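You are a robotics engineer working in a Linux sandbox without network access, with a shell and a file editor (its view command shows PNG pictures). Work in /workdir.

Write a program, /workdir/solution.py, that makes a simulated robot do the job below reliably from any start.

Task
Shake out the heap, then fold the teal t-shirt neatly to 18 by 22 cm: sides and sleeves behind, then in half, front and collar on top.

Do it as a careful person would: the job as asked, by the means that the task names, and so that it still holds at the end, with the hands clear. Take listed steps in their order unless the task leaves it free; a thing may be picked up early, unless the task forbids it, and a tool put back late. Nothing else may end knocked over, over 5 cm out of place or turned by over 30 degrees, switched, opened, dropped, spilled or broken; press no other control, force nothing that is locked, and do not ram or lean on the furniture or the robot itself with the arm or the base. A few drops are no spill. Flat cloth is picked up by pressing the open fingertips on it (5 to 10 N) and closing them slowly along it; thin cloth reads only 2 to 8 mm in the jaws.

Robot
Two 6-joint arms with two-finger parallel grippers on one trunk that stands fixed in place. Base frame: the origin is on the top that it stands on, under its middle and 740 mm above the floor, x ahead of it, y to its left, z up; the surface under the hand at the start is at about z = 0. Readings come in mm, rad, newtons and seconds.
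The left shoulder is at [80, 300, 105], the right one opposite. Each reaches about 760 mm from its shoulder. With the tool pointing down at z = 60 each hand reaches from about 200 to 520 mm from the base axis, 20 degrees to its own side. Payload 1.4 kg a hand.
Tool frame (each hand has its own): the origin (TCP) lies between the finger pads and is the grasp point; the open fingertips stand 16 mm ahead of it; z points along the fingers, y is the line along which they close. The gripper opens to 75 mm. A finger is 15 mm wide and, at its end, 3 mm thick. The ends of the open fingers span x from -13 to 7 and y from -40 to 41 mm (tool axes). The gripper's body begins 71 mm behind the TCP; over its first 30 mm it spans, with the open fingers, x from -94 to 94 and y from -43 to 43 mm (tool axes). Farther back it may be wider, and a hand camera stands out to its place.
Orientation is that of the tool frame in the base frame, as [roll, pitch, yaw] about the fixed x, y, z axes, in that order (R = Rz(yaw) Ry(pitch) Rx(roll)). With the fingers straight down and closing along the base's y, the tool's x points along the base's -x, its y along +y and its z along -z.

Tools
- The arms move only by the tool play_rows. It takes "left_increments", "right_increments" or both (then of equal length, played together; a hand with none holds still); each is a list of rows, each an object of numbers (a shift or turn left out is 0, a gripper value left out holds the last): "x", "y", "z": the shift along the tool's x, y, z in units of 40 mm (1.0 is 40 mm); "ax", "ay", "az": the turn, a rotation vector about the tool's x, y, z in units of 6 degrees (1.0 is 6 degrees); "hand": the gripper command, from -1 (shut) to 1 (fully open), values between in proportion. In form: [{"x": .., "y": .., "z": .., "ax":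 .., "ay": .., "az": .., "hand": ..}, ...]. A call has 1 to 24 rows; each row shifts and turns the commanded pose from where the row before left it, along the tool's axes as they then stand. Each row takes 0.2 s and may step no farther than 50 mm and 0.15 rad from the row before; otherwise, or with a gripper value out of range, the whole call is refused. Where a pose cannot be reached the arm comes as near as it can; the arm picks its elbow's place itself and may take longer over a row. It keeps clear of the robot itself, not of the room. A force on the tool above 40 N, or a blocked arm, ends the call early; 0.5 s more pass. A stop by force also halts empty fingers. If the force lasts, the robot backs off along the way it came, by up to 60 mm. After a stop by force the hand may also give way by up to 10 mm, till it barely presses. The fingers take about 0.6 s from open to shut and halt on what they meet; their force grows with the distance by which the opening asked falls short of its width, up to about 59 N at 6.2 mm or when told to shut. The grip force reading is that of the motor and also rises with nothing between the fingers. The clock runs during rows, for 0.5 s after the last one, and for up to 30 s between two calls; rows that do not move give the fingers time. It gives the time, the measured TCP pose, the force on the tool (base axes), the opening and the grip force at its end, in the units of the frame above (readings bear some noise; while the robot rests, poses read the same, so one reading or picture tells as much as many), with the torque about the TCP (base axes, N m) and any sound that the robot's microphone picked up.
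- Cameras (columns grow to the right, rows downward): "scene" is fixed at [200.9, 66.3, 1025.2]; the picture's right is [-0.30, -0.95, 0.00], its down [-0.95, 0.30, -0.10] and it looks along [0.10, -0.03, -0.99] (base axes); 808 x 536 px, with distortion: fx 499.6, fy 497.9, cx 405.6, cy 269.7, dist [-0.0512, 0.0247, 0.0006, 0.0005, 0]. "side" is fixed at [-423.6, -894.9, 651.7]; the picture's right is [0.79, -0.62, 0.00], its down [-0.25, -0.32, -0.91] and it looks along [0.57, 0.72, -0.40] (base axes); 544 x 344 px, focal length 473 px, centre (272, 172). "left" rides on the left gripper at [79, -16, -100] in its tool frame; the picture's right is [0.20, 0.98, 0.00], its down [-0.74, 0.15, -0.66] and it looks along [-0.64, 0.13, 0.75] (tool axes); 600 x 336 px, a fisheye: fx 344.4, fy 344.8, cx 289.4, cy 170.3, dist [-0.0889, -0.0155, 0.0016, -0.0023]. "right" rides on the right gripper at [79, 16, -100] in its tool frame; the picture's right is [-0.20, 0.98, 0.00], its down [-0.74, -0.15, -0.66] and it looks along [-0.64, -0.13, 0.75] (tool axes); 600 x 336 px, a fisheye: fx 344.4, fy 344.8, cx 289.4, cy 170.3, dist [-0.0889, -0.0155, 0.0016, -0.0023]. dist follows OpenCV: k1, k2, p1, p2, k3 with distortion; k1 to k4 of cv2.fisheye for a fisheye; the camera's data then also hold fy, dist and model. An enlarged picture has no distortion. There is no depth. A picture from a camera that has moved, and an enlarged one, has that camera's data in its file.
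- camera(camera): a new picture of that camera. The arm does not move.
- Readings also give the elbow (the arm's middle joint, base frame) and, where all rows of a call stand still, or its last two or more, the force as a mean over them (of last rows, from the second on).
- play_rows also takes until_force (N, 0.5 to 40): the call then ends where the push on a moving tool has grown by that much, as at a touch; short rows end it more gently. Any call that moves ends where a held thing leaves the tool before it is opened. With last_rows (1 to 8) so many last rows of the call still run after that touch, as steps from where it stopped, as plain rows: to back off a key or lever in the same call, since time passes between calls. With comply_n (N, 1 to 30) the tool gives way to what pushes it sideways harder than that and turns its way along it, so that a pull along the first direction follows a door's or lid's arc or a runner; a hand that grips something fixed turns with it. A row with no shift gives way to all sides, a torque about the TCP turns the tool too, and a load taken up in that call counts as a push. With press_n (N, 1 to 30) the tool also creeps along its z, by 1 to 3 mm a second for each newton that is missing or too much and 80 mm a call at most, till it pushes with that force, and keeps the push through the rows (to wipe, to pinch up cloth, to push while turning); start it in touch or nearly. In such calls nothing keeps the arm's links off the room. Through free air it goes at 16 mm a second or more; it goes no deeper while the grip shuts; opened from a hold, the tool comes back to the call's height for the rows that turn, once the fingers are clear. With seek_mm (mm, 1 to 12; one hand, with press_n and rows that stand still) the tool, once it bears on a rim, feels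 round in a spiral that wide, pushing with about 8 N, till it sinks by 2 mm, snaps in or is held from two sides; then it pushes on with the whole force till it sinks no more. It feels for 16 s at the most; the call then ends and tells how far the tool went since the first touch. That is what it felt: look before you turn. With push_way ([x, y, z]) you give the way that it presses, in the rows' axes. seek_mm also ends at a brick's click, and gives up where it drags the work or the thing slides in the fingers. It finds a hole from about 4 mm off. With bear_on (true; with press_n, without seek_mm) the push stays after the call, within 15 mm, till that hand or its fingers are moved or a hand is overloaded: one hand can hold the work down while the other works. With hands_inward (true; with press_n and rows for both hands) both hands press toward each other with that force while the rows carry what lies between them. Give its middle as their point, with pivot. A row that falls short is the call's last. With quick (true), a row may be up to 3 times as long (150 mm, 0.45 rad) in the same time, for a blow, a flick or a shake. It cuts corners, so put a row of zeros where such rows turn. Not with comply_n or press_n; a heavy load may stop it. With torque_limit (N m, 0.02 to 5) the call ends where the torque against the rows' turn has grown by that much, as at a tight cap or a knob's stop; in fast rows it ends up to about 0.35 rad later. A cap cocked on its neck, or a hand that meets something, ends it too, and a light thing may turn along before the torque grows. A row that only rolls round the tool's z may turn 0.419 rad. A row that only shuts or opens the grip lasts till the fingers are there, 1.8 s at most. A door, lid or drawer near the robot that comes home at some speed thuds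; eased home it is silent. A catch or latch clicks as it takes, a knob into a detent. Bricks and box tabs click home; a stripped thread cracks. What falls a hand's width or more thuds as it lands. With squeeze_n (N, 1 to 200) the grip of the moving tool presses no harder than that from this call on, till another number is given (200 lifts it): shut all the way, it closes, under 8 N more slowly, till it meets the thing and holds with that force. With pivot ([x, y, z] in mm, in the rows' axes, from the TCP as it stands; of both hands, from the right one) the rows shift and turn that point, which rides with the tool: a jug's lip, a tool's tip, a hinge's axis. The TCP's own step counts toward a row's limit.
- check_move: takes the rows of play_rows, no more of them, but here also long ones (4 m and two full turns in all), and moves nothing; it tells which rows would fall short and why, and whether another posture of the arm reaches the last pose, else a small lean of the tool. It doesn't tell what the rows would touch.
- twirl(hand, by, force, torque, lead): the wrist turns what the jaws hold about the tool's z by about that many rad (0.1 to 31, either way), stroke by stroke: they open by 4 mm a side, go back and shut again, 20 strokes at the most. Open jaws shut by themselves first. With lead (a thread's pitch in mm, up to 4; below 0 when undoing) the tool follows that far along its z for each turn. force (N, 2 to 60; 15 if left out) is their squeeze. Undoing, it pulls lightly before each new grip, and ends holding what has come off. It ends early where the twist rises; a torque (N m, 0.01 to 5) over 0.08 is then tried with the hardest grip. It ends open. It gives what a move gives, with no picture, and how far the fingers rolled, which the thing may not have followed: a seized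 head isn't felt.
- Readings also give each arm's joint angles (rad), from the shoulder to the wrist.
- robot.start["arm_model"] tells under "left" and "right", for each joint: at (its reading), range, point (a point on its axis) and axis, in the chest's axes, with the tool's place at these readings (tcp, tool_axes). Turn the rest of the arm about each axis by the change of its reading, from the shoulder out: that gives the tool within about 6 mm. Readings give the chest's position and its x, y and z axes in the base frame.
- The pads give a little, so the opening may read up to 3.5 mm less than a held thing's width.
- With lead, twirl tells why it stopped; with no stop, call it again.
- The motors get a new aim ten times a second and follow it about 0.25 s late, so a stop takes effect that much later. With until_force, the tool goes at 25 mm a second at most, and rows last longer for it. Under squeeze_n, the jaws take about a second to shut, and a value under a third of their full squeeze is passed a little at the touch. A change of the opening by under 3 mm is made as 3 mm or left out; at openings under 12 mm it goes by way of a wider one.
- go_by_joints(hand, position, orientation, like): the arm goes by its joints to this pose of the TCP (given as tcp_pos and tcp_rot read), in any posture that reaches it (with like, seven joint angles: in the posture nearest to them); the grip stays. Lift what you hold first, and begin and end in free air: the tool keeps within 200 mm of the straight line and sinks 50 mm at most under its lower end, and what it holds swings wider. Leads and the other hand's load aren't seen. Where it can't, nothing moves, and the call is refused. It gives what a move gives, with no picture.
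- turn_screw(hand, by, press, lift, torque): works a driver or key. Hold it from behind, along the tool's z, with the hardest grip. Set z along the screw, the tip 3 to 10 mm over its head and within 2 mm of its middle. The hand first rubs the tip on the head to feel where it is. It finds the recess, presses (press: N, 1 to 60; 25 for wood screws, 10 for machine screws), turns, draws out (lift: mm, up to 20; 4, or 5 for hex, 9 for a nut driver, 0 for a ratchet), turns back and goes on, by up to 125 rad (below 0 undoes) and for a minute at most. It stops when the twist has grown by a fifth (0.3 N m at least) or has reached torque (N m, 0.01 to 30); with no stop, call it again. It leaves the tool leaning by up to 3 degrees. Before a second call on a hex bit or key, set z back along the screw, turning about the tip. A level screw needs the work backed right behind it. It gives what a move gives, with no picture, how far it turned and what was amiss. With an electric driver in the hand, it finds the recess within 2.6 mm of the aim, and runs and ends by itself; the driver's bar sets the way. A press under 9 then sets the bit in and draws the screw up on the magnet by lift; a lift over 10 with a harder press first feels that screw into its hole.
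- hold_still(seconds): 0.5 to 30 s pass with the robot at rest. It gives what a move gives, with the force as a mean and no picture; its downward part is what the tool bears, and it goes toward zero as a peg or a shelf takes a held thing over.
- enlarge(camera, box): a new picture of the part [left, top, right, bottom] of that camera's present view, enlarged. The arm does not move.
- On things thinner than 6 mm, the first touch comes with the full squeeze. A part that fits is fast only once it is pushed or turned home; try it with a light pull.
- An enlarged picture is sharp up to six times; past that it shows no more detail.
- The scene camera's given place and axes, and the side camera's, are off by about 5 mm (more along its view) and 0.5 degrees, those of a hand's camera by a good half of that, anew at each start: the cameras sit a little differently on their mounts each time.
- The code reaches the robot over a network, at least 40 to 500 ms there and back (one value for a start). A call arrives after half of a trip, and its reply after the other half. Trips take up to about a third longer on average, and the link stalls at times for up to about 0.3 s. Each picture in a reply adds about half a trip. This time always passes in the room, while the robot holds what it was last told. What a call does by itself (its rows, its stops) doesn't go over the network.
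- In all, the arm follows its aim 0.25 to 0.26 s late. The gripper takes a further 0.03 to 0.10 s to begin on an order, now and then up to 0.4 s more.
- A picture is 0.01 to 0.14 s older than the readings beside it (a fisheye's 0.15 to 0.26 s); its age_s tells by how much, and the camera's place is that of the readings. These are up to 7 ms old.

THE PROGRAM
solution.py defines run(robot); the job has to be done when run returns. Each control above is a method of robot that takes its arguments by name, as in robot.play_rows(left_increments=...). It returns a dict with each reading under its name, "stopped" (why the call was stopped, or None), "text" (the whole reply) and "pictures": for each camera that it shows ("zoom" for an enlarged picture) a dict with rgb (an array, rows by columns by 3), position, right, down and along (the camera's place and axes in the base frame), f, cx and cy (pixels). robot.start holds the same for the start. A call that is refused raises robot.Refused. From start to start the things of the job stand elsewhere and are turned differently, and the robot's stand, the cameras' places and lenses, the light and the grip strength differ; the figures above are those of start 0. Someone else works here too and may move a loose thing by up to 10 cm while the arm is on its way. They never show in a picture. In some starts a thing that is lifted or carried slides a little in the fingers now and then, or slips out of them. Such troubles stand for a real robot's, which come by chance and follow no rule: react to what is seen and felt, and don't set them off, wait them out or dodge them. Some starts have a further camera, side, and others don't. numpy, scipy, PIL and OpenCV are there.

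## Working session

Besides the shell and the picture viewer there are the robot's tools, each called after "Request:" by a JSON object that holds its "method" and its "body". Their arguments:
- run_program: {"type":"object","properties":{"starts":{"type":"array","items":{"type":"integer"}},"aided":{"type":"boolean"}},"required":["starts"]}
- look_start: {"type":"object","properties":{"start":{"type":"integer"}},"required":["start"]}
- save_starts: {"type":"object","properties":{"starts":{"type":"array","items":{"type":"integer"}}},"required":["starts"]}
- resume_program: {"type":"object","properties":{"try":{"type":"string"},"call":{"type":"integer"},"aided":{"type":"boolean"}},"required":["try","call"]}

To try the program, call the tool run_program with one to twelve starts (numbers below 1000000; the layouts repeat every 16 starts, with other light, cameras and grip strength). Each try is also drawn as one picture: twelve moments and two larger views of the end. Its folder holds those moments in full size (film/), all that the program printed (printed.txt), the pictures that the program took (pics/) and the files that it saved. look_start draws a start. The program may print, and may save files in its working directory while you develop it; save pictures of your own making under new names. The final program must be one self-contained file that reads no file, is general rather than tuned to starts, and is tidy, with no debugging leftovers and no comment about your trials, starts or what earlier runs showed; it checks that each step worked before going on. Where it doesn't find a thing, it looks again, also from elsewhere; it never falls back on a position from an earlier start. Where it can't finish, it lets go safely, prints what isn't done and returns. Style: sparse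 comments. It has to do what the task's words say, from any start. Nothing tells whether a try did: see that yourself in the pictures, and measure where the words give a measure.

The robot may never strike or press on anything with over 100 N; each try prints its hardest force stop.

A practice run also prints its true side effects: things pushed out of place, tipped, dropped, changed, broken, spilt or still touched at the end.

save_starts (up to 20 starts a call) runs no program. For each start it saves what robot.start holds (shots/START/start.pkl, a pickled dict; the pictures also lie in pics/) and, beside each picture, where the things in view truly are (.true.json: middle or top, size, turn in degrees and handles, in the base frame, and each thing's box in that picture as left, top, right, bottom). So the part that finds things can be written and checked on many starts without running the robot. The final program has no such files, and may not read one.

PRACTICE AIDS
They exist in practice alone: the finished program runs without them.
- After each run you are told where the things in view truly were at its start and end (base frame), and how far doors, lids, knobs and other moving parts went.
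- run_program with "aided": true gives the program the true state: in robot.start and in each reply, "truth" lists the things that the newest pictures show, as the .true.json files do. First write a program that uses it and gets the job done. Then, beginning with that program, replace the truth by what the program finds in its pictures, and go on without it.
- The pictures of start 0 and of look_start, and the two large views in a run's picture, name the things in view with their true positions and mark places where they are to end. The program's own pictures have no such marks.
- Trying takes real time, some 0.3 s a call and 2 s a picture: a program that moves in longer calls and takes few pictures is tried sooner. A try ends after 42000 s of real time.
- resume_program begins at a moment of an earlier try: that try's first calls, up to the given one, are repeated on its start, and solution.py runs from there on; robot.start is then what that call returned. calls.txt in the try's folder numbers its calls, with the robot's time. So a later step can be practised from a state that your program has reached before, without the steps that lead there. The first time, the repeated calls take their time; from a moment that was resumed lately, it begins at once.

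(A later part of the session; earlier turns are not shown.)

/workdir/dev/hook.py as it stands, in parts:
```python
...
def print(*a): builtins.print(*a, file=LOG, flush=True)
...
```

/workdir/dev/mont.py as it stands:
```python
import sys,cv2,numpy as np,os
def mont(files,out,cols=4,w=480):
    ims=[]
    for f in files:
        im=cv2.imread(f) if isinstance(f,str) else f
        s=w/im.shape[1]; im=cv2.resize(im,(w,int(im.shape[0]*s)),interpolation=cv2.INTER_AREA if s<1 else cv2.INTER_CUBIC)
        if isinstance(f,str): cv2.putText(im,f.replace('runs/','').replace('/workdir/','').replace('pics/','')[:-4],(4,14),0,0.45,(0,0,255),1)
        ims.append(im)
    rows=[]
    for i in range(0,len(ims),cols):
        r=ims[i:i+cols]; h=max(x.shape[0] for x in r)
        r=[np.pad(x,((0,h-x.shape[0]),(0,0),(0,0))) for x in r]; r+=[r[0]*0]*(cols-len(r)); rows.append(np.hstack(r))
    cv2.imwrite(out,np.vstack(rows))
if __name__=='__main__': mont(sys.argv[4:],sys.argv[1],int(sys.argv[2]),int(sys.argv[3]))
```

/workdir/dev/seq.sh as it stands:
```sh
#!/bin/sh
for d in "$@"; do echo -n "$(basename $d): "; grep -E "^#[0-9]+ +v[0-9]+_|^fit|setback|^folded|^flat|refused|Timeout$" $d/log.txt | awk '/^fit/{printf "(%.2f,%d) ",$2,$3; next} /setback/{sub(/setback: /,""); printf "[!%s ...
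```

```bash
cd /workdir; sh dev/seq.sh runs/032_*; grep -H "   ! " runs/032_*/log.txt | cut -c1-230; python3 dev/top.py /tmp/a.png 4 $(ls runs/032_*/v*check_packet.pkl)
```

```text
032_start128: 01th:25 (0.51,0) 02tt:56 03tt:57 04sd:80 (0.75,0) 05rp:82 06sd:90 (0.98,0) 07th:94 (0.97,0) 08ly:114 09ly:135 flat? 10fs:135 11fs:61 12fs:100 13fs:36 14fi:74 15ts:74 16fi:71 xx17c_:33 <209x209 0.93 5869> [!it measures 20.9 by 21.0 cm, or is uneven] 18th:33 (0.66,0) 19tt:29 20tt:67 21sd:87 (0.75,0) 22rp:87 23sd:93 (0.97,0) 24th:104 (0.97,0) 25ly:109 26ly:133 flat? 27fs:133 TIMEOUT
032_start129: 01th:27 (0.45,0) 02tt:60 03tt:56 04sd:82 (0.74,0) 05rp:81 06sd:95 (0.97,0) 07th:96 (0.97,0) 08ly:105 09ly:133 flat? 10fs:133 11fs:65 12fs:102 13fs:36 14fi:70 15ts:70 16fi:71 xx17c_:31 <177x221 0.98 5246> 
032_start130: 01th:26 (0.58,0) 02tt:42 03tt:50 04sd:76 (0.70,0) 05rp:84 06sd:56 (0.74,0) 07tt:36 08tt:52 09tt:49 10sd:59 (0.54,0) 11rp:60 12sd:46 (0.63,0) 13tt:53 14tt:51 15sd:59 (0.51,0) 16rp:59 17sd:41 (0.59,0) 18tt:46 19tt:51 20sd:62 (0.62,0) 21rp:65 TIMEOUT
032_start131: 01th:26 (0.52,0) 02tt:54 03tt:51 04sd:78 (0.72,0) 05rp:79 06sd:85 (0.98,0) 07th:89 (0.99,0) 08ly:112 09ly:134 flat? 10fs:134 11fs:63 12fs:102 13fs:43 14fi:74 15ts:74 16fi:71 xx17c_:36 <184x222 0.95 5661> 
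032_start132: 01th:25 (0.49,0) 02tt:56 03tt:55 04sd:74 (0.71,0) 05rp:77 06sd:90 (0.97,0) 07th:94 (0.96,0) 08ly:115 09ly:135 flat? 10fs:135 11fs:62 12fs:102 13fs:33 14fi:68 15ts:68 16fi:66 xx17c_:29 <178x215 0.97 5898> 
032_start133: 01th:24 (0.52,0) [!the left hand caught no cloth] 02tt:37 03tt:58 04sd:76 (0.77,0) 05rp:80 06sd:88 (0.99,0) 07th:99 (1.00,0) 08ly:116 09tt:67 10tt:43 11sd:87 (0.74,0) 12rp:92 13sd:82 (0.97,0) 14th:99 (0.97,0) 15ly:116 16ly:133 flat? 17fs:133 18fs:63 19fs:98 20fs:26 21fi:67 22ts:67 23fi:59 xx24c_:29 <196x214 0.90 6377> 
032_start134: 01th:27 (0.53,0) 02tt:44 03tt:58 04sd:78 (0.73,0) 05rp:80 06sd:88 (0.99,0) 07th:94 (0.99,0) 08ly:114 09ly:135 flat? 10fs:135 11fs:58 12fs:99 13fs:38 14fi:72 15ts:72 16fi:67 xx[!a move fell short] 17th:36 (0.62,0) 18tt:34 19tt:68 20sd:86 (0.77,0) 21rp:90 22sd:95 (0.99,0) 23th:101 (1.00,0) 24ly:113 25ly:134 flat? 26fs:134 TIMEOUT
032_start135: 01th:27 (0.50,0) 02tt:50 03tt:46 04sd:87 (0.75,0) 05rp:85 06sd:92 (0.97,0) 07th:94 (0.98,0) 08ly:111 09ly:135 flat? 10fs:135 11fs:58 12fs:101 13fs:37 14fi:69 15ts:69 16fi:69 xx17c_:30 <180x212 0.97 5593> 
032_start136: 01th:25 (0.54,0) 02tt:47 03tt:59 04sd:64 (0.70,0) 05rp:69 06sd:91 (0.66,0) 07tt:57 08tt:52 09sd:70 (0.72,0) 10rp:76 11sd:89 (0.97,0) 12th:95 (0.97,0) 13ly:116 14ly:133 flat? 15fs:133 16fs:63 17fs:106 18fs:34 19fi:71 20ts:71 21fi:65 xxx22c_:29 <184x213 0.96 6165> 
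032_start137: 01th:27 (0.52,0) 02tt:44 03tt:51 04sd:75 (0.75,0) 05rp:77 06sd:92 (0.99,0) 07th:97 (1.00,0) 08ly:110 09ly:132 flat? 10fs:132 11fs:65 12fs:100 13fs:40 14fi:73 15ts:73 16fi:72 xx17c_:39 <207x220 0.91 5019> [!it measures 20.7 by 22.1 cm, or is uneven] 18th:39 (0.62,0) 19tt:37 20tt:52 21sd:65 (0.75,0) 22rp:65 23sd:80 (0.99,0) 24th:82 (0.98,0) 25ly:106 26ly:128 flat? 27fs:128 28fs:59 29fs:97 30fs:46 31fi:70 32ts:70 33fi:69 xxTIMEOUT
032_start146: 01th:26 (0.57,0) 02tt:39 03tt:58 04sd:57 (0.68,0) 05rp:58 06sd:59 (0.64,0) 07tt:48 08tt:46 09sd:51 (0.60,0) 10rp:58 11rp:58 12sd:34 (0.69,0) 13tt:51 14tt:54 15sd:68 (0.68,0) 16rp:74 17sd:39 (0.86,0) 18tt:49 19tt:41 TIMEOUT
032_start162: 01th:24 (0.56,0) 02tt:43 03tt:46 04sd:61 (0.62,0) 05rp:67 06sd:42 (0.71,0) 07tt:47 08tt:54 09sd:60 (0.80,0) 10rp:64 11sd:30 (0.73,0) 12tt:48 13tt:52 14sd:60 (0.64,0) 15rp:60 16sd:63 (0.64,0) 17tt:41 18tt:48 19sd:62 (0.66,0) 20rp:65 TIMEOUT
runs/032_start133/log.txt:   ! ["left hand out of reach, approached as far as the arm can: row 4 (row 4: the arm would meet the robot's body; short by 7.0 mm and 0.0 rad)"]
runs/032_start133/log.txt:   ! ["left hand out of reach, approached as far as the arm can: row 1 (row 1: the arm would meet the robot's body; short by 8.0 mm and 0.0 rad)"]
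runs/032_start133/log.txt:   ! ["left hand out of reach, approached as far as the arm can: row 5 (row 5: the arm would meet the robot's body; short by 9.0 mm and 0.0 rad)"]
runs/032_start133/log.txt:   ! ["left hand out of reach, approached as far as the arm can: row 1 (row 1: the arm would meet the robot's body; short by 7.0 mm and 0.0 rad)"]
runs/032_start133/log.txt:   ! ["left hand out of reach, approached as far as the arm can: row 5 (row 5: the arm would meet the robot's body; short by 10.0 mm and 0.0 rad)"]
runs/032_start133/log.txt:   ! ["left hand out of reach, approached as far as the arm can: row 1 (row 1: the arm would meet the robot's body; short by 7.0 mm and 0.0 rad)"]
runs/032_start134/log.txt:   ! ["left hand out of reach, approached as far as the arm can: row 2 (row 2: the arm would meet the robot's body; short by 10.0 mm and 0.0 rad)"]
```

View /tmp/a.png

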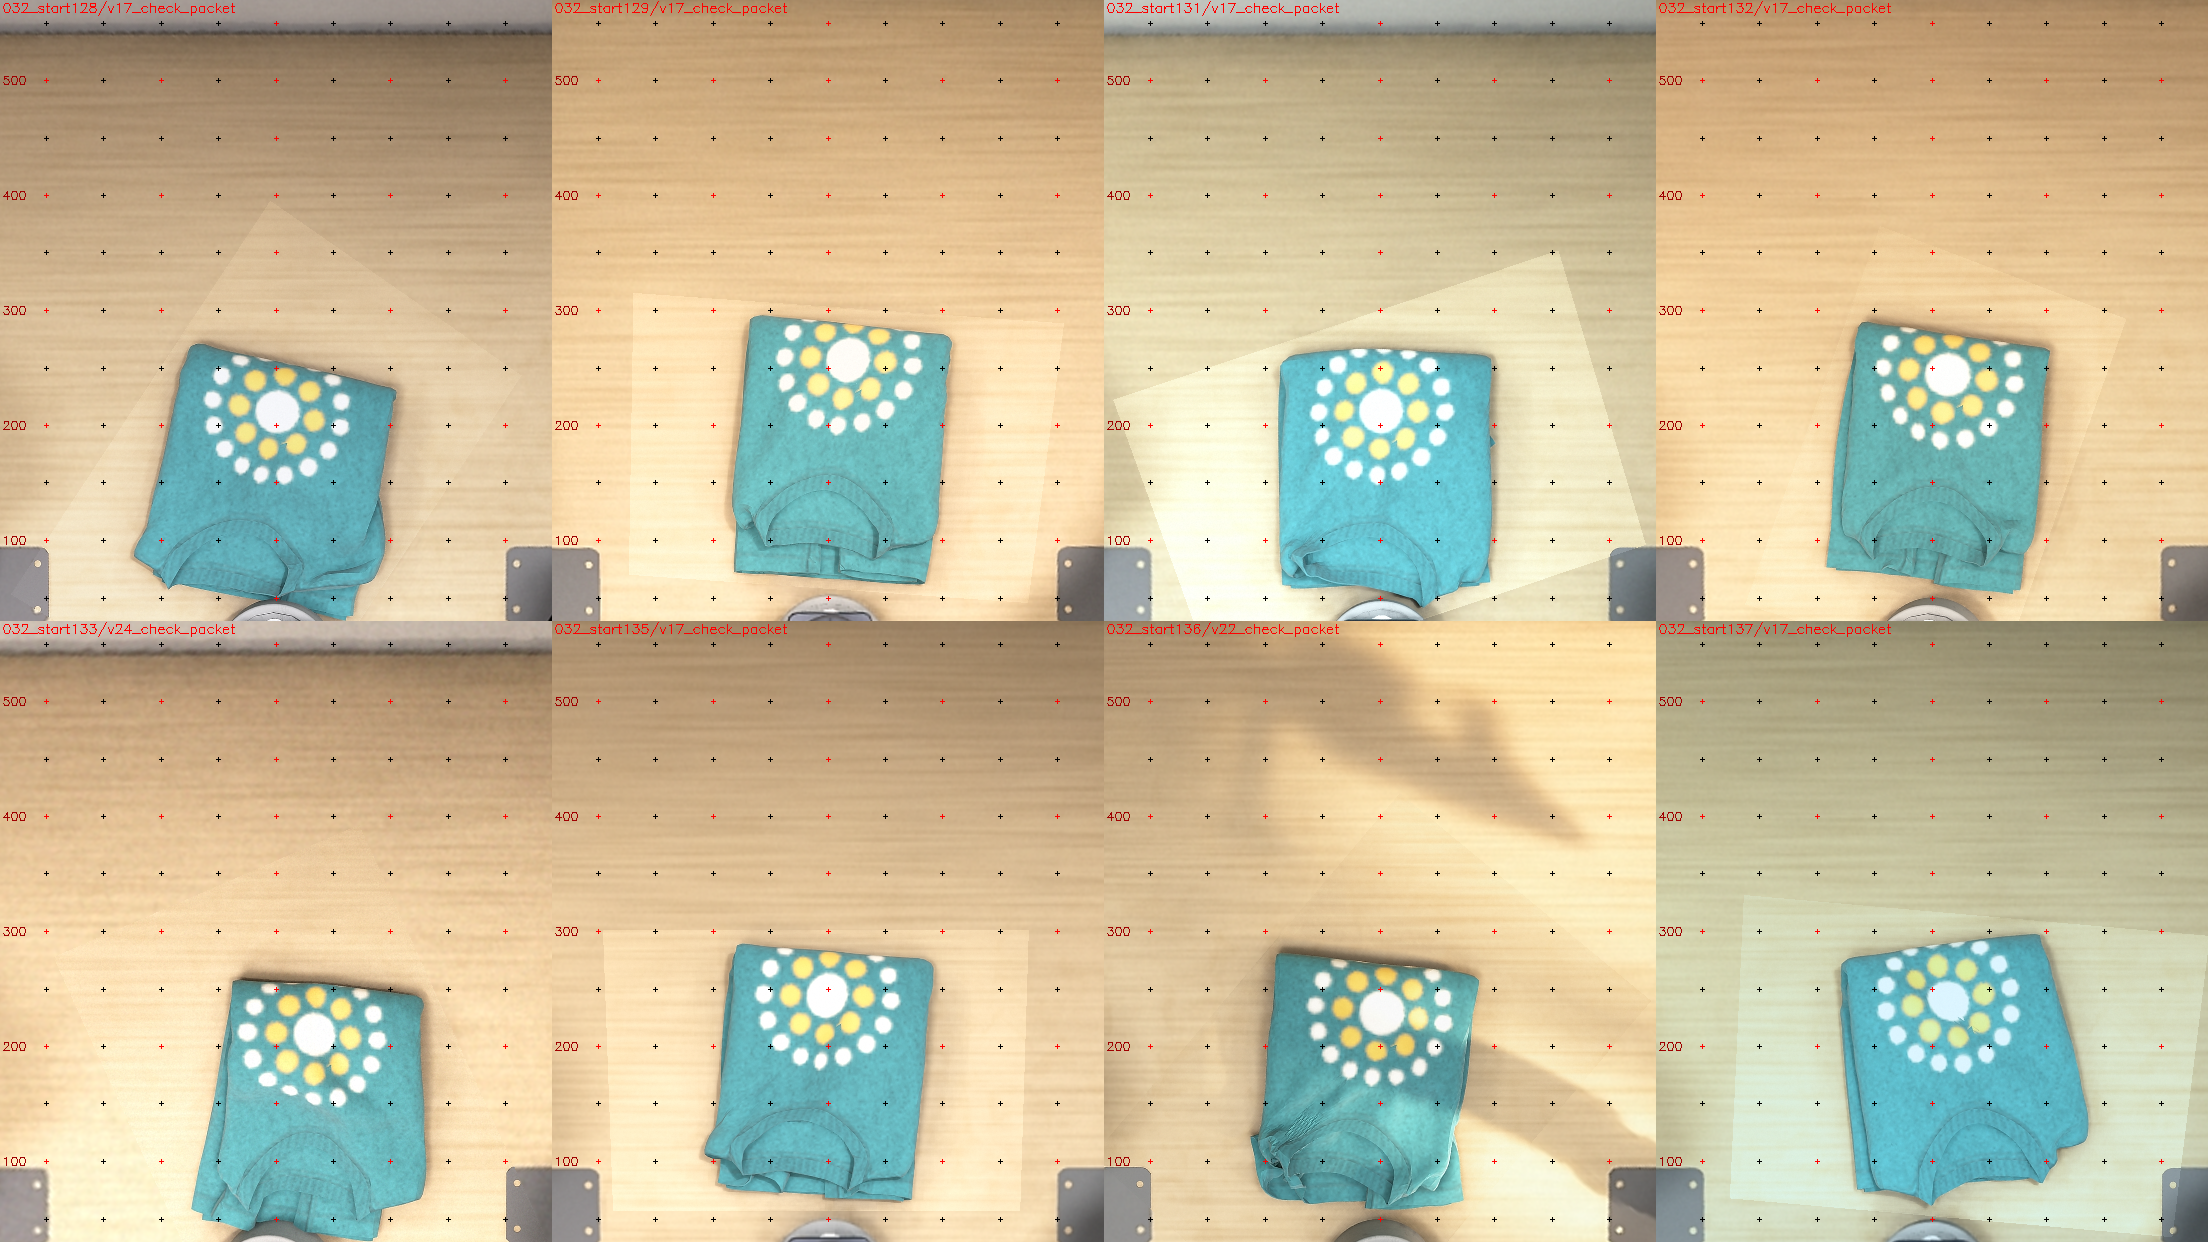

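```bash
cd /workdir; for s in 128 133 134 137 129; do echo "=== $s"; awk '/_take_strip/{p=1} p{print} /check_packet|take_hold/{if(p) exit}' runs/032_start$s/log.txt | cut -c1-290; done
```

```text
=== 128
#71    v15_take_strip area 74868 print 0
frame [55.76 12.78] [ 1.   -0.08] 431.49796024345756
   side left [83. 84. 85. 87. 88. 89. 89. 90. 90. 90. 90. 91. 91. 92. 93. 94. 93.]
   side right [ 85.  84.  85.  86.  87.  87.  88.  89.  89.  89.  88.  88.  90.  98. 104. 104.  70.]
    pinch left [474.22  56.35] closing 41 fingers [ 0.35 -0.4  -0.85]
    pinch right [455.84 -72.63] closing 131 fingers [ 0.4   0.35 -0.85]
#73 [150.3|4745] grasp l [471  60  60] e[-3  4  0] F[-4  2 -1] o36.0 f0 t0 | r [452 -76  60] e[-4 -4  0] F[-1 -1 -1] o36.3 f0 t-0
#75 [152.4|4774] grasp l [482  52  14] e[ 9 -3 21] F[-1  1  5] o36.0 f0 t1 | r [463 -69   7] e[ 8  3 14] F[0 0 4] o36.3 f0 t-1
#76 [154.1|4843] grasp l [481  47  14] e[ 7 -8 21] F[0 0 5] o1.8 f59 t0 | r [464 -66   7] e[ 9  6 19] F[-1  0  5] o2.6 f59 t-0
#77 [155.8|4904] fold_in_half l [493  44  19] e[-2 -2  1] F[ 1 -1  1] o1.8 f59 t2 | r [476 -64  19] e[-3  3  1] F[-3  0  0] o2.6 f60 t0
#78    v16_fold_in_half area 71172 print 0
frame [73.72 12.61] [ 1.   -0.07] 428.0959142245657
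   side left [85. 86. 87. 88. 88. 89. 90. 90. 89. 90. 89. 89. 89. 90. 92.]
   side right [85. 86. 86. 87. 88. 89. 89. 89. 90. 90. 88. 88. 89.]
   halffold ((-80, 26, 15), -10) {'left': array([416.04,  60.96]), 'right': array([406.78, -47.74])}
    ? room right 21 [ 71.54 -35.1   15.  ] -0.02
plan refused right hand would fall short: row 10, 11, 12 (row 10: the arm would meet the robot's body; short by 22.0 mm and 0.035 rad; another posture of the arm reaches the last pose)
   halffold ((-80, 30, 15), -10) {'left': array([416.04,  60.96]), 'right': array([406.78, -47.74])}
    ? room right 21 [ 71.54 -35.1   15.  ] -0.02
plan refused left hand would fall short: row 11 (row 11: the arm would meet the robot's body; short by 13.0 mm and 0.0 rad; another posture of the arm reaches the last pose)
right hand would fall short: row 10, 11, 12 (row 10: the arm would meet the robot's body; short by 38.0 mm and 0.07 rad; another posture of
   halffold ((-70, 26, 8), -10) {'left': array([416.04,  60.96]), 'right': array([406.78, -47.74])}
#82 [162.3|5137] fold_in_half l [93 67 24] e[ 1 -5  6] F[2 0 1] o1.6 f59 t7 | r [ 96 -31  26] e[3 6 8] F[2 0 2] o2.4 f59 t-7
#83 [166.2|5262] fold_in_half l [290 410 164] e[ 0  0 -1] F[-2 -1 -2] o75.0 f0 t1 | r [ 291 -410  164] e[ 1  0 -1] F[-2  1 -2] o74.7 f0 t-0
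#84    v17_check_packet area 33549 print 1821
=== 133
#117    v22_take_strip area 67912 print 0
frame [ 54.89 -22.14] [1.   0.05] 433.52707817870066
   side left [79. 78. 76. 76. 77. 78. 78. 79. 80. 80. 81. 82. 82. 83. 85. 85. 84.]
   side right [75. 77. 77. 78. 78. 76. 76. 77. 78. 79. 78. 81. 84. 87. 87. 86. 83.]
    pinch left [463.41  74.86] closing 48 fingers [ 0.39 -0.35 -0.85]
    pinch right [471.14 -54.92] closing 138 fingers [ 0.35  0.39 -0.85]
#119 [215.6|6799] grasp l [457  78  63] e[-6  4  3] F[-3  2 -2] o35.5 f0 t-0 | r [469 -62  64] e[-2 -7  4] F[-2 -1 -1] o36.0 f0 t-0
#121 [217.0|6819] grasp l [472  71  11] e[ 8 -3 18] F[ 0 -1  5] o35.5 f0 t1 | r [479 -49  14] e[10  2 21] F[ 0 -1  5] o36.0 f0 t-1
#122 [218.3|6856] grasp l [471  69  10] e[ 8 -6 18] F[ 0 -1  4] o2.2 f54 t0 | r [479 -42  15] e[10  8 22] F[-1  0  5] o2.6 f54 t-0
#123 [219.5|6888] fold_in_half l [484  67  19] e[-4 -3  1] F[-4  1  0] o2.2 f54 t0 | r [491 -40  21] e[-4  2  3] F[-3 -1 -1] o2.6 f54 t-1
#124    v23_fold_in_half area 59497 print 0
frame [ 79.25 -17.47] [1.   0.05] 425.33361080624366
   side left [79. 79. 78. 77. 78. 78. 79. 80. 81. 80. 80. 81. 82. 83.]
   side right [77. 77. 78. 79. 79. 78. 79. 80.]
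   halffold ((-80, 26, 15), -10) {'left': array([408.15,  63.52]), 'right': array([409.85, -43.32])}
plan refused left hand would fall short: row 10, 11 (row 10: the arm would meet the robot's body; short by 11.0 mm and 0.017 rad; another posture of the arm reaches the last pose)
   halffold ((-80, 30, 15), -10) {'left': array([408.15,  63.52]), 'right': array([409.85, -43.32])}
plan refused left hand would fall short: row 9, 10, 11 (row 9: the arm would meet the robot's body; short by 9.0 mm and 0.017 rad; another posture of the arm reaches the last pose)
right hand would fall short: row 10, 11 (row 10: the arm would meet the robot's body; short by 9.0 mm and 0.017 rad; another posture
   halffold ((-70, 26, 8), -10) {'left': array([408.15,  63.52]), 'right': array([409.85, -43.32])}
#128 [224.2|7032] fold_in_half l [100  42  25] e[ 2 -5  7] F[ 0 -1  2] o2.2 f53 t7 | r [103 -50  31] e[ 1 10 13] F[1 0 2] o2.6 f54 t-7
#129 [232.0|7245] fold_in_half l [292 409 169] e[ 2 -1  4] F[-2 -1 -2] o75.0 f0 t0 | r [ 293 -408  165] e[3 2 0] F[-2  2 -2] o75.0 f0 t-0
#130    v24_check_packet area 29278 print 1049
=== 134
#71    v15_take_strip area 72426 print 0
frame [66.34 -7.76] [ 1.   -0.02] 429.2835416384541
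   side left [76. 78. 79. 81. 83. 85. 87. 88. 89. 89. 91. 90. 91. 90. 89. 88. 88.]
   side right [86. 84. 78. 80. 83. 83. 85. 86. 87. 89. 87. 89. 90. 93. 94. 94. 72.]
    pinch left [481.06  58.  ] closing 44 fingers [ 0.37 -0.38 -0.85]
    pinch right [466.97 -71.71] closing 134 fingers [ 0.38  0.37 -0.85]
#73 [146.1|4890] grasp l [483  60  59] e[ 2  2 -1] F[-2  1 -1] o36.0 f0 t-0 | r [464 -74  61] e[-3 -2  1] F[-4 -3 -1] o36.0 f0 t0
#75 [148.0|4914] grasp l [488  53   7] e[ 8 -2 14] F[2 0 4] o36.0 f0 t0 | r [475 -66  10] e[ 8  5 17] F[-1  0  4] o36.0 f0 t-1
#76 [149.6|4973] grasp l [489  47   7] e[10 -8 19] F[0 0 3] o2.8 f54 t0 | r [476 -63  10] e[ 9  8 20] F[1 1 3] o2.5 f54 t-0
#77 [151.3|5038] fold_in_half l [521  41  22] e[-1 -5  4] F[-4  0 -2] o2.8 f54 t-0 | r [507 -61  20] e[-1  3  2] F[-5 -1 -1] o2.5 f54 t-0
#78    v16_fold_in_half area 67251 print 0
frame [109.24  -1.07] [ 1.   -0.02] 421.1815284344034
   side left [82. 82. 84. 84. 85. 86. 86. 87. 88. 89. 88. 88. 86. 85. 75.]
   side right [84. 84. 83. 85. 85. 86. 86. 86. 87. 88. 86. 86. 90. 94.]
   halffold ((-80, 26, 15), -10) {'left': array([410.32,  51.73]), 'right': array([398.89, -50.28])}
plan refused left hand would fall short: row 10, 11 (row 10: the arm would meet the robot's body; short by 4.0 mm and 0.0 rad; another posture of the arm reaches the last pose)
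right hand would fall short: row 11 (row 11: the arm would meet the robot's body; short by 21.0 mm and 0.0 rad; another posture of the a
   halffold ((-80, 30, 15), -10) {'left': array([410.32,  51.73]), 'right': array([398.89, -50.28])}
plan refused left hand would fall short: row 9, 10, 11 (row 9: the arm would meet the robot's body; short by 3.0 mm and 0.0 rad; another posture of the arm reaches the last pose)
right hand would fall short: row 10, 11 (row 10: the arm would meet the robot's body; short by 15.0 mm and 0.017 rad; another posture 
   halffold ((-70, 26, 8), -10) {'left': array([410.32,  51.73]), 'right': array([398.89, -50.28])}
#82 [157.5|5268] fold_in_half l [137  42  27] e[ 6 -8  9] F[ 1 -2  3] o2.8 f54 t7 | r [143 -44  25] e[4 8 7] F[2 1 2] o2.5 f54 t-7
   ! ["left hand out of reach, approached as far as the arm can: row 2 (row 2: the arm would meet the robot's body; short by 10.0 mm and 0.0 rad)"]
#83 [159.0|5330] fold_in_half l [134  45  24] e[0 0 0] F[ 1 -1  1] o21.8 f0 t7 | r [132 -48  20] e[4 4 4] F[1 2 1] o21.4 f0 t-7
setback: a move fell short
#84 [162.2|5404] let_go l [289 410 167] e[-1  0  2] F[-2 -1 -3] o74.8 f0 t2 | r [ 292 -406  165] e[2 4 0] F[-2  2 -2] o75.0 f0 t-0
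#87    v17_take_hold area 36679 print 5738
=== 137
#71    v15_take_strip area 73501 print 0
frame [ 67.49 -26.42] [1.   0.06] 430.5263478840437
   side left [83. 85. 85. 87. 88. 88. 89. 90. 88. 88. 87. 88. 88. 89. 91. 92. 92.]
   side right [82. 79. 85. 86. 88. 88. 89. 90. 90. 90. 88. 88. 89. 89. 86. 79. 72.]
    pinch left [477.43  72.34] closing 48 fingers [ 0.4  -0.35 -0.85]
    pinch right [476.65 -57.92] closing 138 fingers [ 0.35  0.4  -0.85]
#73 [129.3|4436] grasp l [477  77  62] e[-1  4  2] F[-4  3 -2] o35.7 f0 t0 | r [477 -62  63] e[ 0 -4  3] F[1 0 0] o36.1 f0 t-0
#75 [130.7|4460] grasp l [480  71   2] e[4 1 9] F[1 0 1] o35.7 f0 t0 | r [485 -53  12] e[10  2 19] F[1 0 6] o36.1 f0 t-1
#76 [132.2|4514] grasp l [484  67  -2] e[ 8 -3 15] F[1 0 2] o0.0 f41 t0 | r [483 -50  12] e[ 9  5 19] F[0 0 3] o2.3 f52 t-0
#77 [133.8|4571] grasp l [476  65   2] e[ 3 -1  9] F[ 1 -1  2] o36.1 f0 t-4 | r [479 -52  12] e[4 2 9] F[2 1 3] o2.3 f52 t0
#78 [135.5|4636] grasp l [480  60   0] e[ 7 -6 17] F[-1  1  4] o1.9 f52 t-4
#79 [136.9|4698] fold_in_half l [508  61  21] e[-2 -1  3] F[-3  1 -1] o1.9 f52 t-4 | r [507 -49  21] e[-1  1  3] F[-4 -1 -1] o2.3 f52 t0
#80    v16_fold_in_half area 72351 print 0
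frame [ 99.72 -12.95] [1.   0.02] 434.96247019810187
   side left [84. 84. 86. 86. 87. 88. 90. 89. 89. 89. 88. 89. 88. 89. 91. 87.]
   side right [81. 80. 85. 87. 87. 89. 89. 90. 89. 90. 89. 87. 88. 88. 88. 81.]
   halffold ((-80, 26, 15), -10) {'left': array([409.36,  66.82]), 'right': array([406.94, -43.82])}
plan refused left hand would fall short: row 11 (row 11: the arm would meet the robot's body; short by 22.0 mm and 0.0 rad; another posture of the arm reaches the last pose)
right hand would fall short: row 11 (row 11: the arm would meet the robot's body; short by 15.0 mm and 0.0 rad; another posture of the arm 
   halffold ((-80, 30, 15), -10) {'left': array([409.36,  66.82]), 'right': array([406.94, -43.82])}
plan refused left hand would fall short: row 10, 11 (row 10: the arm would meet the robot's body; short by 15.0 mm and 0.017 rad; another posture of the arm reaches the last pose)
right hand would fall short: row 10, 11 (row 10: the arm would meet the robot's body; short by 13.0 mm and 0.017 rad; another posture
   halffold ((-70, 26, 8), -10) {'left': array([409.36,  66.82]), 'right': array([406.94, -43.82])}
    ? arms apart (14, 'row', 20, 'balls', 5, 5)
#84 [141.8|4899] fold_in_half l [121  52  22] e[ 2 -3  4] F[2 0 1] o1.9 f52 t7 | r [128 -52  24] e[4 5 6] F[0 1 2] o2.7 f52 t-7
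    ? arms apart (14, 'row', 2, 'balls', 5, 5)
#85 [149.6|5160] fold_in_half l [289 410 165] e[-1  0  0] F[-2 -2 -1] o74.9 f0 t0 | r [ 291 -410  165] e[1 0 0] F[-2  1 -3] o74.9 f0 t-0
#86    v17_check_packet area 39775 print 5118
=== 129
#70    v15_take_strip area 70570 print 0
frame [68.86 -2.49] [1. 0.] 428.1550925013029
   side left [77. 79. 80. 82. 83. 84. 84. 85. 84. 84. 83. 85. 86. 87. 87. 85.]
   side right [87. 85. 83. 82. 79. 80. 82. 83. 85. 86. 85. 85. 87. 88. 88. 89.]
    pinch left [477.    68.99] closing 45 fingers [ 0.37 -0.37 -0.85]
    pinch right [476.5  -61.01] closing 135 fingers [ 0.37  0.37 -0.85]
#72 [136.6|4246] grasp l [476  73  60] e[-1  4  0] F[-4  2 -2] o35.9 f0 t-0 | r [475 -66  60] e[-1 -5  0] F[-4 -2 -2] o35.6 f0 t-0
#74 [138.3|4274] grasp l [486  63  13] e[11 -3 20] F[0 0 4] o35.9 f0 t1 | r [484 -57   7] e[ 9  1 14] F[ 0 -1  4] o35.6 f0 t-1
#75 [139.9|4338] grasp l [485  62  13] e[10 -5 20] F[1 1 2] o2.2 f60 t0 | r [486 -53   6] e[12  5 19] F[ 1 -1  4] o1.9 f60 t-1
#76 [141.4|4403] fold_in_half l [514  61  21] e[-2 -1  3] F[-5  2  0] o2.2 f60 t0 | r [515 -52  20] e[-3  1  2] F[-4 -1 -1] o1.9 f60 t-0
#77    v16_fold_in_half area 71059 print 4
frame [100.    -7.69] [1.   0.01] 437.8290594017149
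   side left [82. 82. 83. 84. 85. 85. 85. 85. 84. 84. 83. 84. 85. 86. 87. 85.]
   side right [82. 83. 83. 85. 85. 85. 84. 84. 86. 87. 86. 84. 84. 85. 85. 84.]
   halffold ((-80, 26, 15), -10) {'left': array([414.48,  65.94]), 'right': array([414.4, -46.9])}
plan refused right hand would fall short: row 11 (row 11: the arm would meet the robot's body; short by 22.0 mm and 0.0 rad; another posture of the arm reaches the last pose)
   halffold ((-80, 30, 15), -10) {'left': array([414.48,  65.94]), 'right': array([414.4, -46.9])}
plan refused left hand would fall short: row 10, 11 (row 10: the arm would meet the robot's body; short by 11.0 mm and 0.017 rad; another posture of the arm reaches the last pose)
right hand would fall short: row 10, 11 (row 10: the arm would meet the robot's body; short by 17.0 mm and 0.017 rad; another posture
   halffold ((-70, 26, 8), -10) {'left': array([414.48,  65.94]), 'right': array([414.4, -46.9])}
    ? arms apart (12, 'row', 21, 'balls', 5, 5)
    ? arms apart (14, 'row', 18, 'balls', 5, 5)
#81 [147.3|4655] fold_in_half l [119  55  23] e[ 4 -3  5] F[0 0 2] o1.9 f60 t7 | r [120 -51  23] e[4 4 5] F[2 1 1] o1.9 f60 t-8
    ? arms apart (12, 'row', 2, 'balls', 5, 5)
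#82 [150.7|4776] fold_in_half l [289 411 167] e[-1  1  2] F[-3 -2 -2] o75.1 f0 t0 | r [ 289 -412  164] e[-1 -2 -1] F[-3  2 -2] o74.8 f0 t-1
#83    v17_check_packet area 31727 print 1070
```

```bash
cd /workdir; python3 dev/top.py /tmp/a.png 4 $(for s in 128 133 134 137; do ls runs/032_start$s/v*take_strip.pkl | head -1; done) $(for s in 128 133 134 137; do ls runs/032_start$s/v*fold_in_half.pkl | sed -n 2p; done); grep -H -A0 "held crease" runs/032_*/log.txt | sed -e 's/runs.032_start//; s/log.txt//; s/array//g; s/from \[[^]]*\]//' | cut -c1-230
```

```text
128/:   held crease [88. 89. 88. 89. 88. 89. 88. 87.]  opp (([166., 185., 209., 238.]), ([ 8.,  8.,  7., -9.])) line [86, 86] draw False {'left': ([14.24, 25.  ]), 'right': ([41.61, 28.  ])}
--
128/:   held crease [87. 87. 88. 89. 91. 92. 95.]  opp (([ 23.,  52., 195., 215., 243.]), ([-2., -1.,  2.,  2.,  2.])) line [92, 93] draw False {'right': ([30.42, 25.  ]), 'left': ([52.79, 28.  ])}
--
129/:   held crease [88. 91. 91. 91. 92. 92. 91. 90. 89. 88.]  opp (([ 25.,  52., 165., 232.]), ([ 10.,   8., 172.,   5.])) line [86, 86] draw False {'left': ([41.59, 25.  ]), 'right': ([44.32, 28.  ])}
--
129/:   held crease [86. 86. 85. 82. 83. 85. 87. 91. 93. 93. 67.]  opp (([ 23.,  47.,  71., 233.]), ([15., 16., 15., 11.])) line [89, 86] draw False {'right': ([37.15, 25.  ]), 'left': ([45.68, 28.  ])}
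--
131/:   held crease [95. 95. 97. 97. 96. 96. 94. 93. 92. 60.]  opp (([ 24., 184., 208., 232.]), ([ 9., 11., 10., 10.])) line [86, 86] draw False {'left': ([32., 25.]), 'right': ([43.45, 28.  ])}
--
131/:   held crease [90. 90. 90. 91. 92. 94. 95. 96. 97. 82.]  opp (([ 23.,  47.,  71., 233.]), ([7., 6., 7., 5.])) line [91, 87] draw False {'right': ([49.74, 25.  ]), 'left': ([42.14, 28.  ])}
--
132/:   held crease [85. 86. 86. 87. 86. 86. 86. 85.]  opp (([153., 177., 201., 225.]), ([5., 6., 5., 5.])) line [86, 86] draw False {'left': ([22.26, 25.  ]), 'right': ([44.24, 28.  ])}
--
132/:   held crease [79. 81. 82. 83. 83. 85. 84.]  opp (([ 22., 203., 227.]), ([33.,  5.,  5.])) line [92, 90] draw False {'right': ([50.14, 25.  ]), 'left': ([50.59, 28.  ])}
--
133/:   held crease [72. 70. 67. 67. 67. 68. 69. 70. 70. 63.]  opp (([ 27., 105., 129., 153., 177., 201., 225.]), ([119.,   1.,   0.,   0.,   1.,   1.,   0.])) line [86, 86] draw False {'left': ([47.99, 25.  ]), 'right': ([45.87, 
--
133/:   held crease [ 75.  91.  93.  97. 101.]  opp (([ 25., 160., 184., 208., 233.]), ([10.,  7.,  6.,  5.,  5.])) line [96, 96] draw False {'right': ([49.95, 25.  ]), 'left': ([47.9, 28. ])}
--
134/:   held crease [84. 84. 85. 84. 83. 83. 83.]  opp (([154., 177., 200., 225.]), ([5., 6., 6., 6.])) line [86, 86] draw False {'left': ([26.98, 25.  ]), 'right': ([44.72, 28.  ])}
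--
134/:   held crease [88. 86. 81. 83. 86. 89. 91. 94.]  opp (([ 23., 172., 196., 220.]), ([46.,  6.,  6.,  6.])) line [96, 92] draw False {'right': ([46.85, 25.  ]), 'left': ([48.12, 28.  ])}
--
135/:   held crease [86. 86. 87. 87. 88. 87. 87. 88. 87.]  opp (([ 27.,  49., 203., 227.]), ([10.,  9.,  8.,  8.])) line [86, 86] draw False {'left': ([-11.1,  25. ]), 'right': ([45.12, 28.  ])}
--
135/:   held crease [87. 85. 83. 82. 82. 82. 85. 86. 87. 89.]  opp (([ 27.,  51., 238.]), ([34., 31.,  7.])) line [91, 95] draw False {'right': ([43.08, 25.  ]), 'left': ([49.05, 28.  ])}
--
136/:   held crease [91. 93. 95. 96. 94.]  opp (([117., 141., 165., 189., 214., 238.]), ([3., 3., 3., 3., 3., 3.])) line [86, 86] draw False {'left': ([45.34, 25.  ]), 'right': ([47.13, 28.  ])}
--
136/:   held crease [ 73.  71.  73.  76.  78. -29. -46.]  opp (([ 27., 149., 173., 197., 221.]), ([41.,  8.,  8.,  8.,  8.])) line [80, 79] draw False {'right': ([11.95, 25.  ]), 'left': ([35.94, 28.  ])}
--
137/:   held crease [80. 81. 81. 81. 80. 80. 80. 79. 77. 76. 82.]  opp (([ 27., 201., 225.]), ([7., 4., 5.])) line [86, 86] draw False {'left': ([57.31, 25.  ]), 'right': ([43.5, 28. ])}
--
137/:   held crease [100.  99. 101. 101. 104. 105. 106. 107.]  opp (([ 25., 215., 239.]), ([31.,  5.,  5.])) line [96, 96] draw False {'right': ([36.57, 25.  ]), 'left': ([48.64, 28.  ])}
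--
137/:   held crease [76. 77. 79. 79. 80. 80. 80. 80. 80. 78. 77.]  opp (([ 23., 190., 216., 243.]), ([3., 2., 2., 0.])) line [86, 86] draw False {'left': ([44.64, 25.  ]), 'right': ([43.53, 28.  ])}
--
137/:   held crease [100. 109.  95.  95.  98.  99. 101. 101. 103.]  opp (([ 26., 214., 239.]), ([20.,  8.,  8.])) line [92, 94] draw False {'right': ([57.19, 25.  ]), 'left': ([39.08, 28.  ])}
```

View /tmp/a.png

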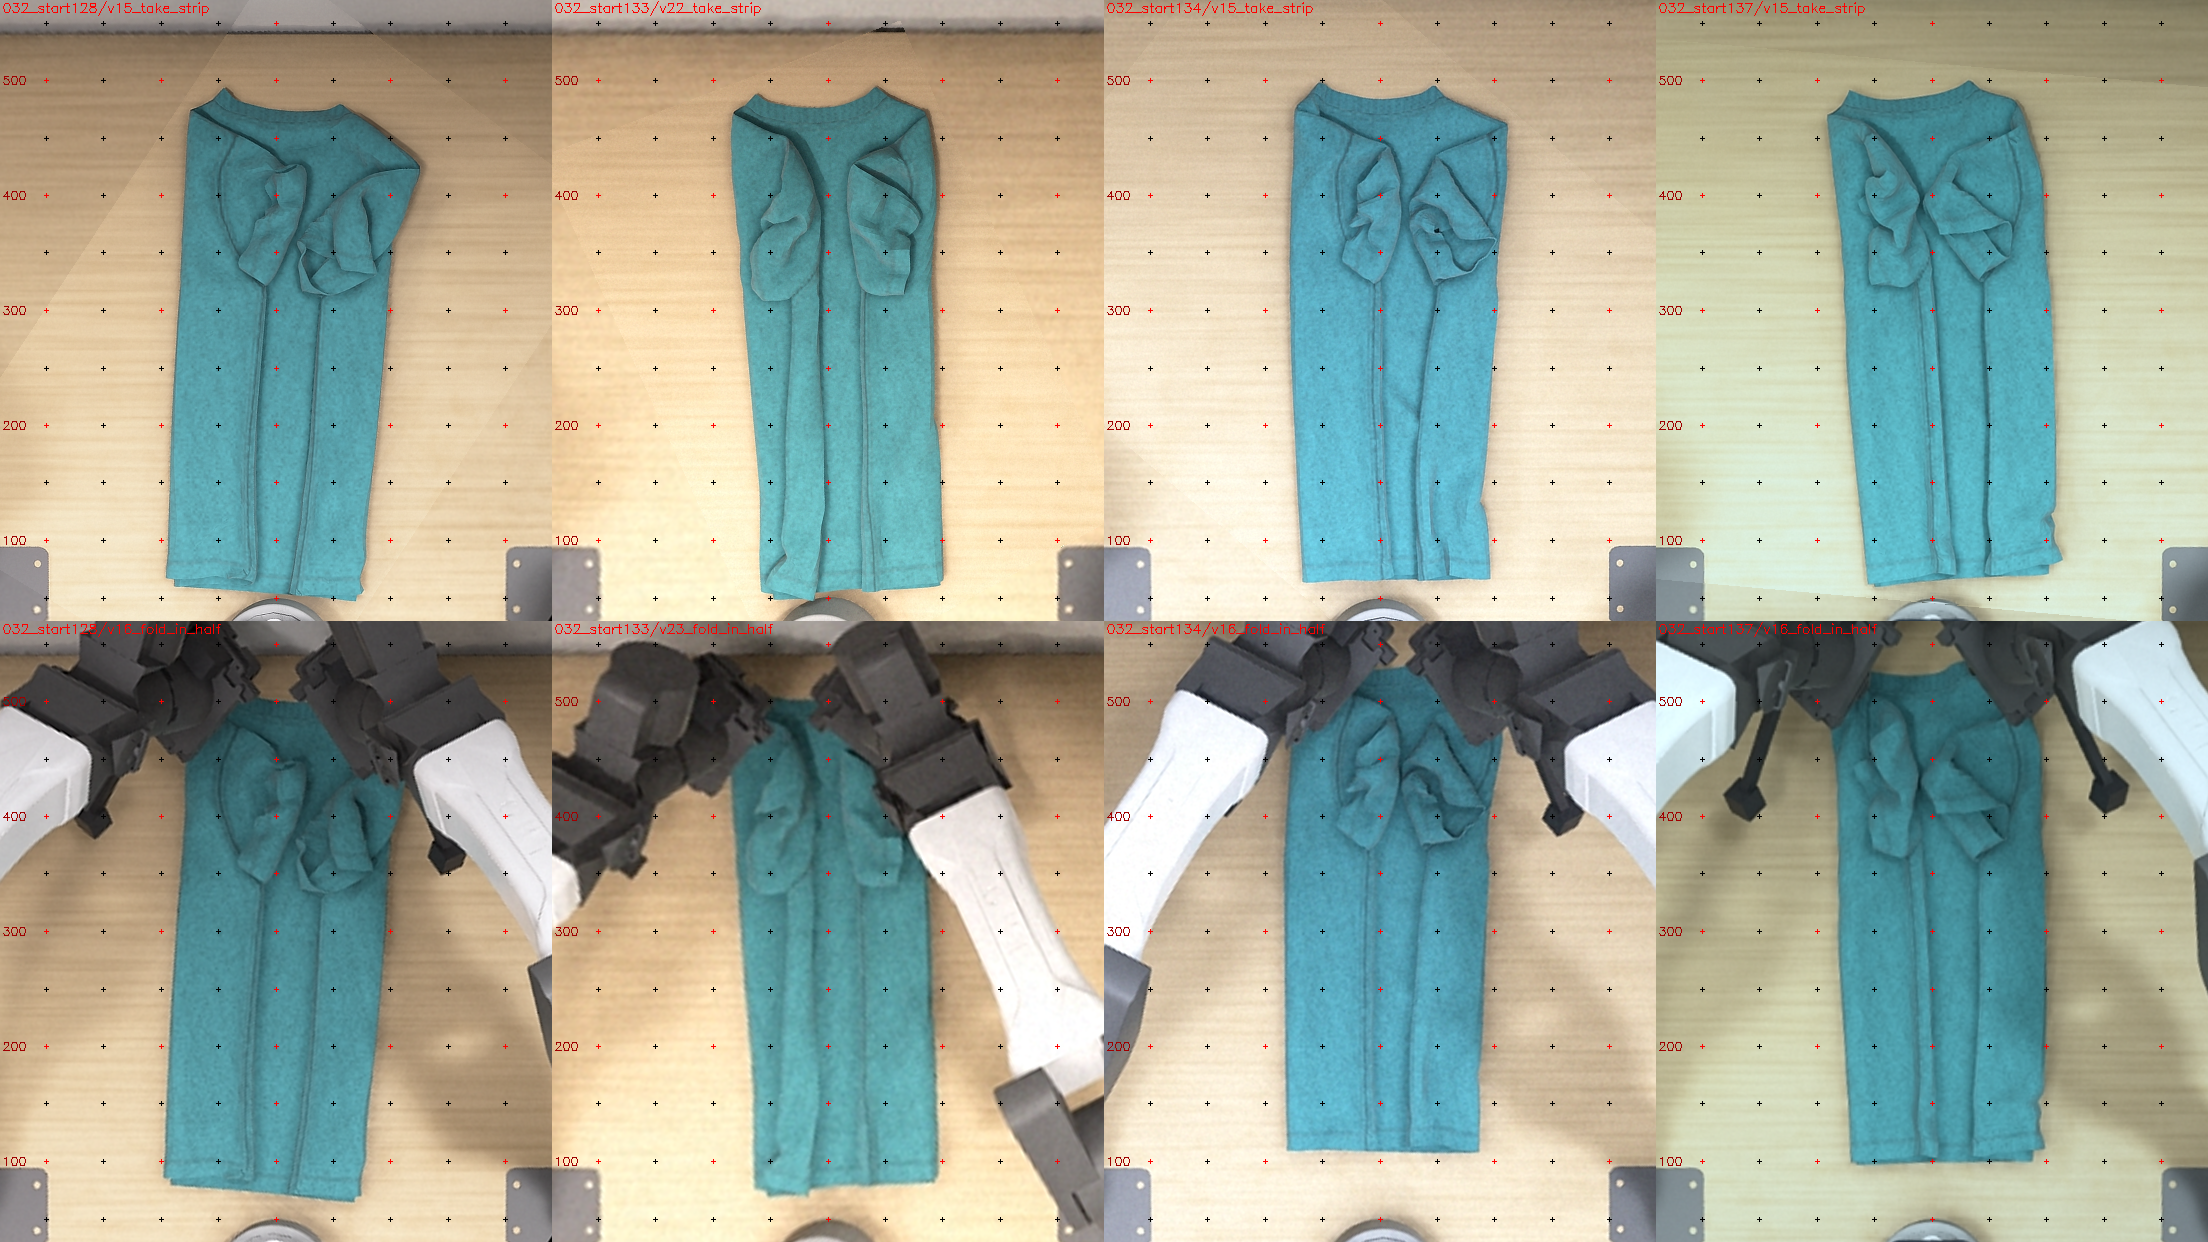

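```bash
cd /workdir; python3 - <<'E'
import re,glob
for f in sorted(glob.glob('runs/03[02]_start*/log.txt')):
    L=[l for l in open(f) if re.match(r'#\d+ \[',l)]
    prev=0; out=[]
    for i,l in enumerate(L):
        m=re.match(r'#(\d+) \[([\d.]+)\|(\d+)\] (\w+) (.*)',l); t=float(m[2])
        if m[4] in('fold_side','fold_in_half','lay_by_hem','let_go') and re.search(r'o7[45]\.\d',m[5]): out.append(f'{m[4][:6]}#{m[1]}:{t-prev:.1f}')
        prev=t
    print(f.split('/')[1],' '.join(out))
E
sed -n '124,131p' runs/032_start133/calls.txt | cut -c1-300; cat runs/032_start133/printed.txt | tail; ls runs/032_start133/film runs/032_start133/pics | head -60
```

```text
030_start114 let_go#13:2.0 let_go#40:2.9 lay_by#50:3.7 fold_s#61:3.5 fold_s#74:3.5 let_go#82:2.6 let_go#91:3.1
030_start16 let_go#13:1.9 let_go#36:2.9 lay_by#46:3.6 fold_s#57:3.5 fold_s#66:8.1 fold_i#79:8.1
030_start17 let_go#13:1.8 let_go#35:2.7 lay_by#45:3.6 fold_s#56:3.4 fold_s#65:3.8 fold_i#78:7.9
030_start20 let_go#13:2.2 let_go#35:3.5 lay_by#45:4.2 fold_s#56:8.3 fold_s#65:4.0 fold_i#78:3.7
030_start23 let_go#13:1.9 let_go#35:3.1 lay_by#45:3.8 fold_s#56:3.9 fold_s#65:3.6 fold_i#78:3.5
030_start25 let_go#13:1.8 let_go#35:2.8 lay_by#45:3.1 fold_s#56:8.0 fold_s#65:3.4 fold_i#78:3.4
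030_start27 let_go#8:3.7 let_go#20:1.8 let_go#32:2.9 lay_by#42:3.3 let_go#57:4.1 let_go#66:3.6 let_go#67:1.6 let_go#79:1.8 let_go#102:2.9 lay_by#112:3.0 fold_s#123:3.5 fold_s#134:8.0 let_go#166:2.8 let_go#173:1.6
030_start29 let_go#13:1.9 let_go#35:2.9 let_go#46:2.4 let_go#50:2.1 let_go#75:3.0 lay_by#85:8.3 fold_s#96:8.0 fold_s#105:3.4 fold_i#118:7.0 let_go#121:2.0 let_go#133:1.8
030_start30 let_go#13:2.1 let_go#35:3.5 let_go#48:3.0 let_go#52:2.8 let_go#77:3.7 lay_by#87:3.8 fold_s#98:3.8 let_go#101:3.4 let_go#113:2.1
030_start31 let_go#13:1.8 let_go#35:2.9 lay_by#45:3.3 fold_s#56:3.4 fold_s#65:3.4 fold_i#78:3.6
030_start66 let_go#13:2.2 let_go#39:3.8 lay_by#49:4.8 let_go#63:2.2 let_go#65:3.8 let_go#77:2.4 let_go#101:3.3 let_go#108:2.2
030_start82 let_go#13:1.8 let_go#15:3.4 let_go#31:1.8 let_go#43:2.4 lay_by#57:3.4 let_go#71:1.8 let_go#92:2.4 let_go#99:1.8 let_go#121:2.5 let_go#128:1.6
032_start128 let_go#13:2.1 let_go#36:3.2 lay_by#46:3.7 fold_s#58:4.3 fold_s#68:4.3 fold_i#83:3.9 let_go#86:3.0 let_go#98:2.0 let_go#120:3.4 lay_by#130:4.2
032_start129 let_go#13:2.0 let_go#35:3.1 lay_by#45:3.7 fold_s#57:8.5 fold_s#67:4.0 fold_i#82:3.4
032_start130 let_go#13:1.8 let_go#36:2.6 let_go#43:1.8 let_go#54:1.9 let_go#75:2.6 let_go#82:1.8 let_go#107:2.4 let_go#114:1.9
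032_start131 let_go#13:1.7 let_go#36:3.1 lay_by#46:3.7 fold_s#58:4.0 fold_s#68:4.0 fold_i#83:7.9
032_start132 let_go#13:2.0 let_go#36:3.2 lay_by#46:3.8 fold_s#58:4.0 fold_s#68:4.0 fold_i#83:8.1
032_start133 let_go#12:1.6 let_go#19:1.8 let_go#42:2.6 let_go#53:2.4 let_go#57:2.2 let_go#82:2.6 lay_by#92:3.1 fold_s#104:3.5 fold_s#114:3.8 fold_i#129:7.8
032_start134 let_go#13:2.1 let_go#36:3.4 lay_by#46:4.1 fold_s#58:8.8 fold_s#68:4.1 let_go#84:3.2 let_go#98:2.0 let_go#120:3.4 lay_by#130:4.1
032_start135 let_go#13:1.9 let_go#36:2.8 lay_by#46:3.7 fold_s#58:3.9 fold_s#68:4.0 fold_i#83:7.9
032_start136 let_go#13:1.9 let_go#35:3.3 let_go#42:2.0 let_go#64:2.9 lay_by#74:3.8 fold_s#86:4.0 fold_s#96:3.9 fold_i#112:8.0
032_start137 let_go#13:1.8 let_go#36:2.9 lay_by#46:3.0 fold_s#58:3.6 fold_s#68:3.8 fold_i#85:7.8 let_go#88:2.0 let_go#100:1.8 let_go#123:2.8 lay_by#133:3.0 fold_s#145:8.2 fold_s#155:3.8
032_start146 let_go#13:2.0 let_go#37:3.1 let_go#44:2.1 let_go#80:3.1 let_go#87:2.0 let_go#110:3.2 let_go#117:2.0
032_start162 let_go#13:2.0 let_go#36:3.1 let_go#43:2.0 let_go#67:3.1 let_go#74:2.1 let_go#97:3.0 let_go#104:2.1
124 219.6 s camera
125 219.8 s check_move
126 219.9 s check_move
127 220.0 s check_move
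128 224.2 s play_rows
129 232.0 s play_rows
130 232.1 s camera
131 232.2 s enlarge
runs/032_start133/film:
00_0s.png
01_19s.png
02_57s.png
03_77s.png
04_89s.png
05_128s.png
06_149s.png
07_173s.png
08_190s.png
09_204s.png
10_232s.png
11_232s.png

runs/032_start133/pics:
000_left.json
000_left.png
000_right.json
000_right.png
000_scene.json
000_scene.png
000_side.json
000_side.png
002_scene.json
002_scene.png
004_scene.json
004_scene.png
017_scene.json
017_scene.png
027_scene.json
027_scene.png
037_scene.json
037_scene.png
039_scene.json
039_scene.png
049_scene.json
049_scene.png
051_scene.json
051_scene.png
053_scene.json
053_scene.png
061_scene.json
061_scene.png
067_scene.json
067_scene.png
076_scene.json
076_scene.png
086_scene.json
086_scene.png
088_scene.json
088_scene.png
098_scene.json
098_scene.png
100_scene.json
100_scene.png
102_scene.json
102_scene.png
109_scene.json
109_scene.png
111_scene.json
```

```bash
cd /workdir; python3 dev/mont.py /tmp/a.png 7 300 $(ls runs/032_start130/v*.jpg | sed -n '2,21p') runs/032_start129/v0[2-6]*.jpg runs/032_start135/v0[4-6]*.jpg
```

```text
(no output)
```

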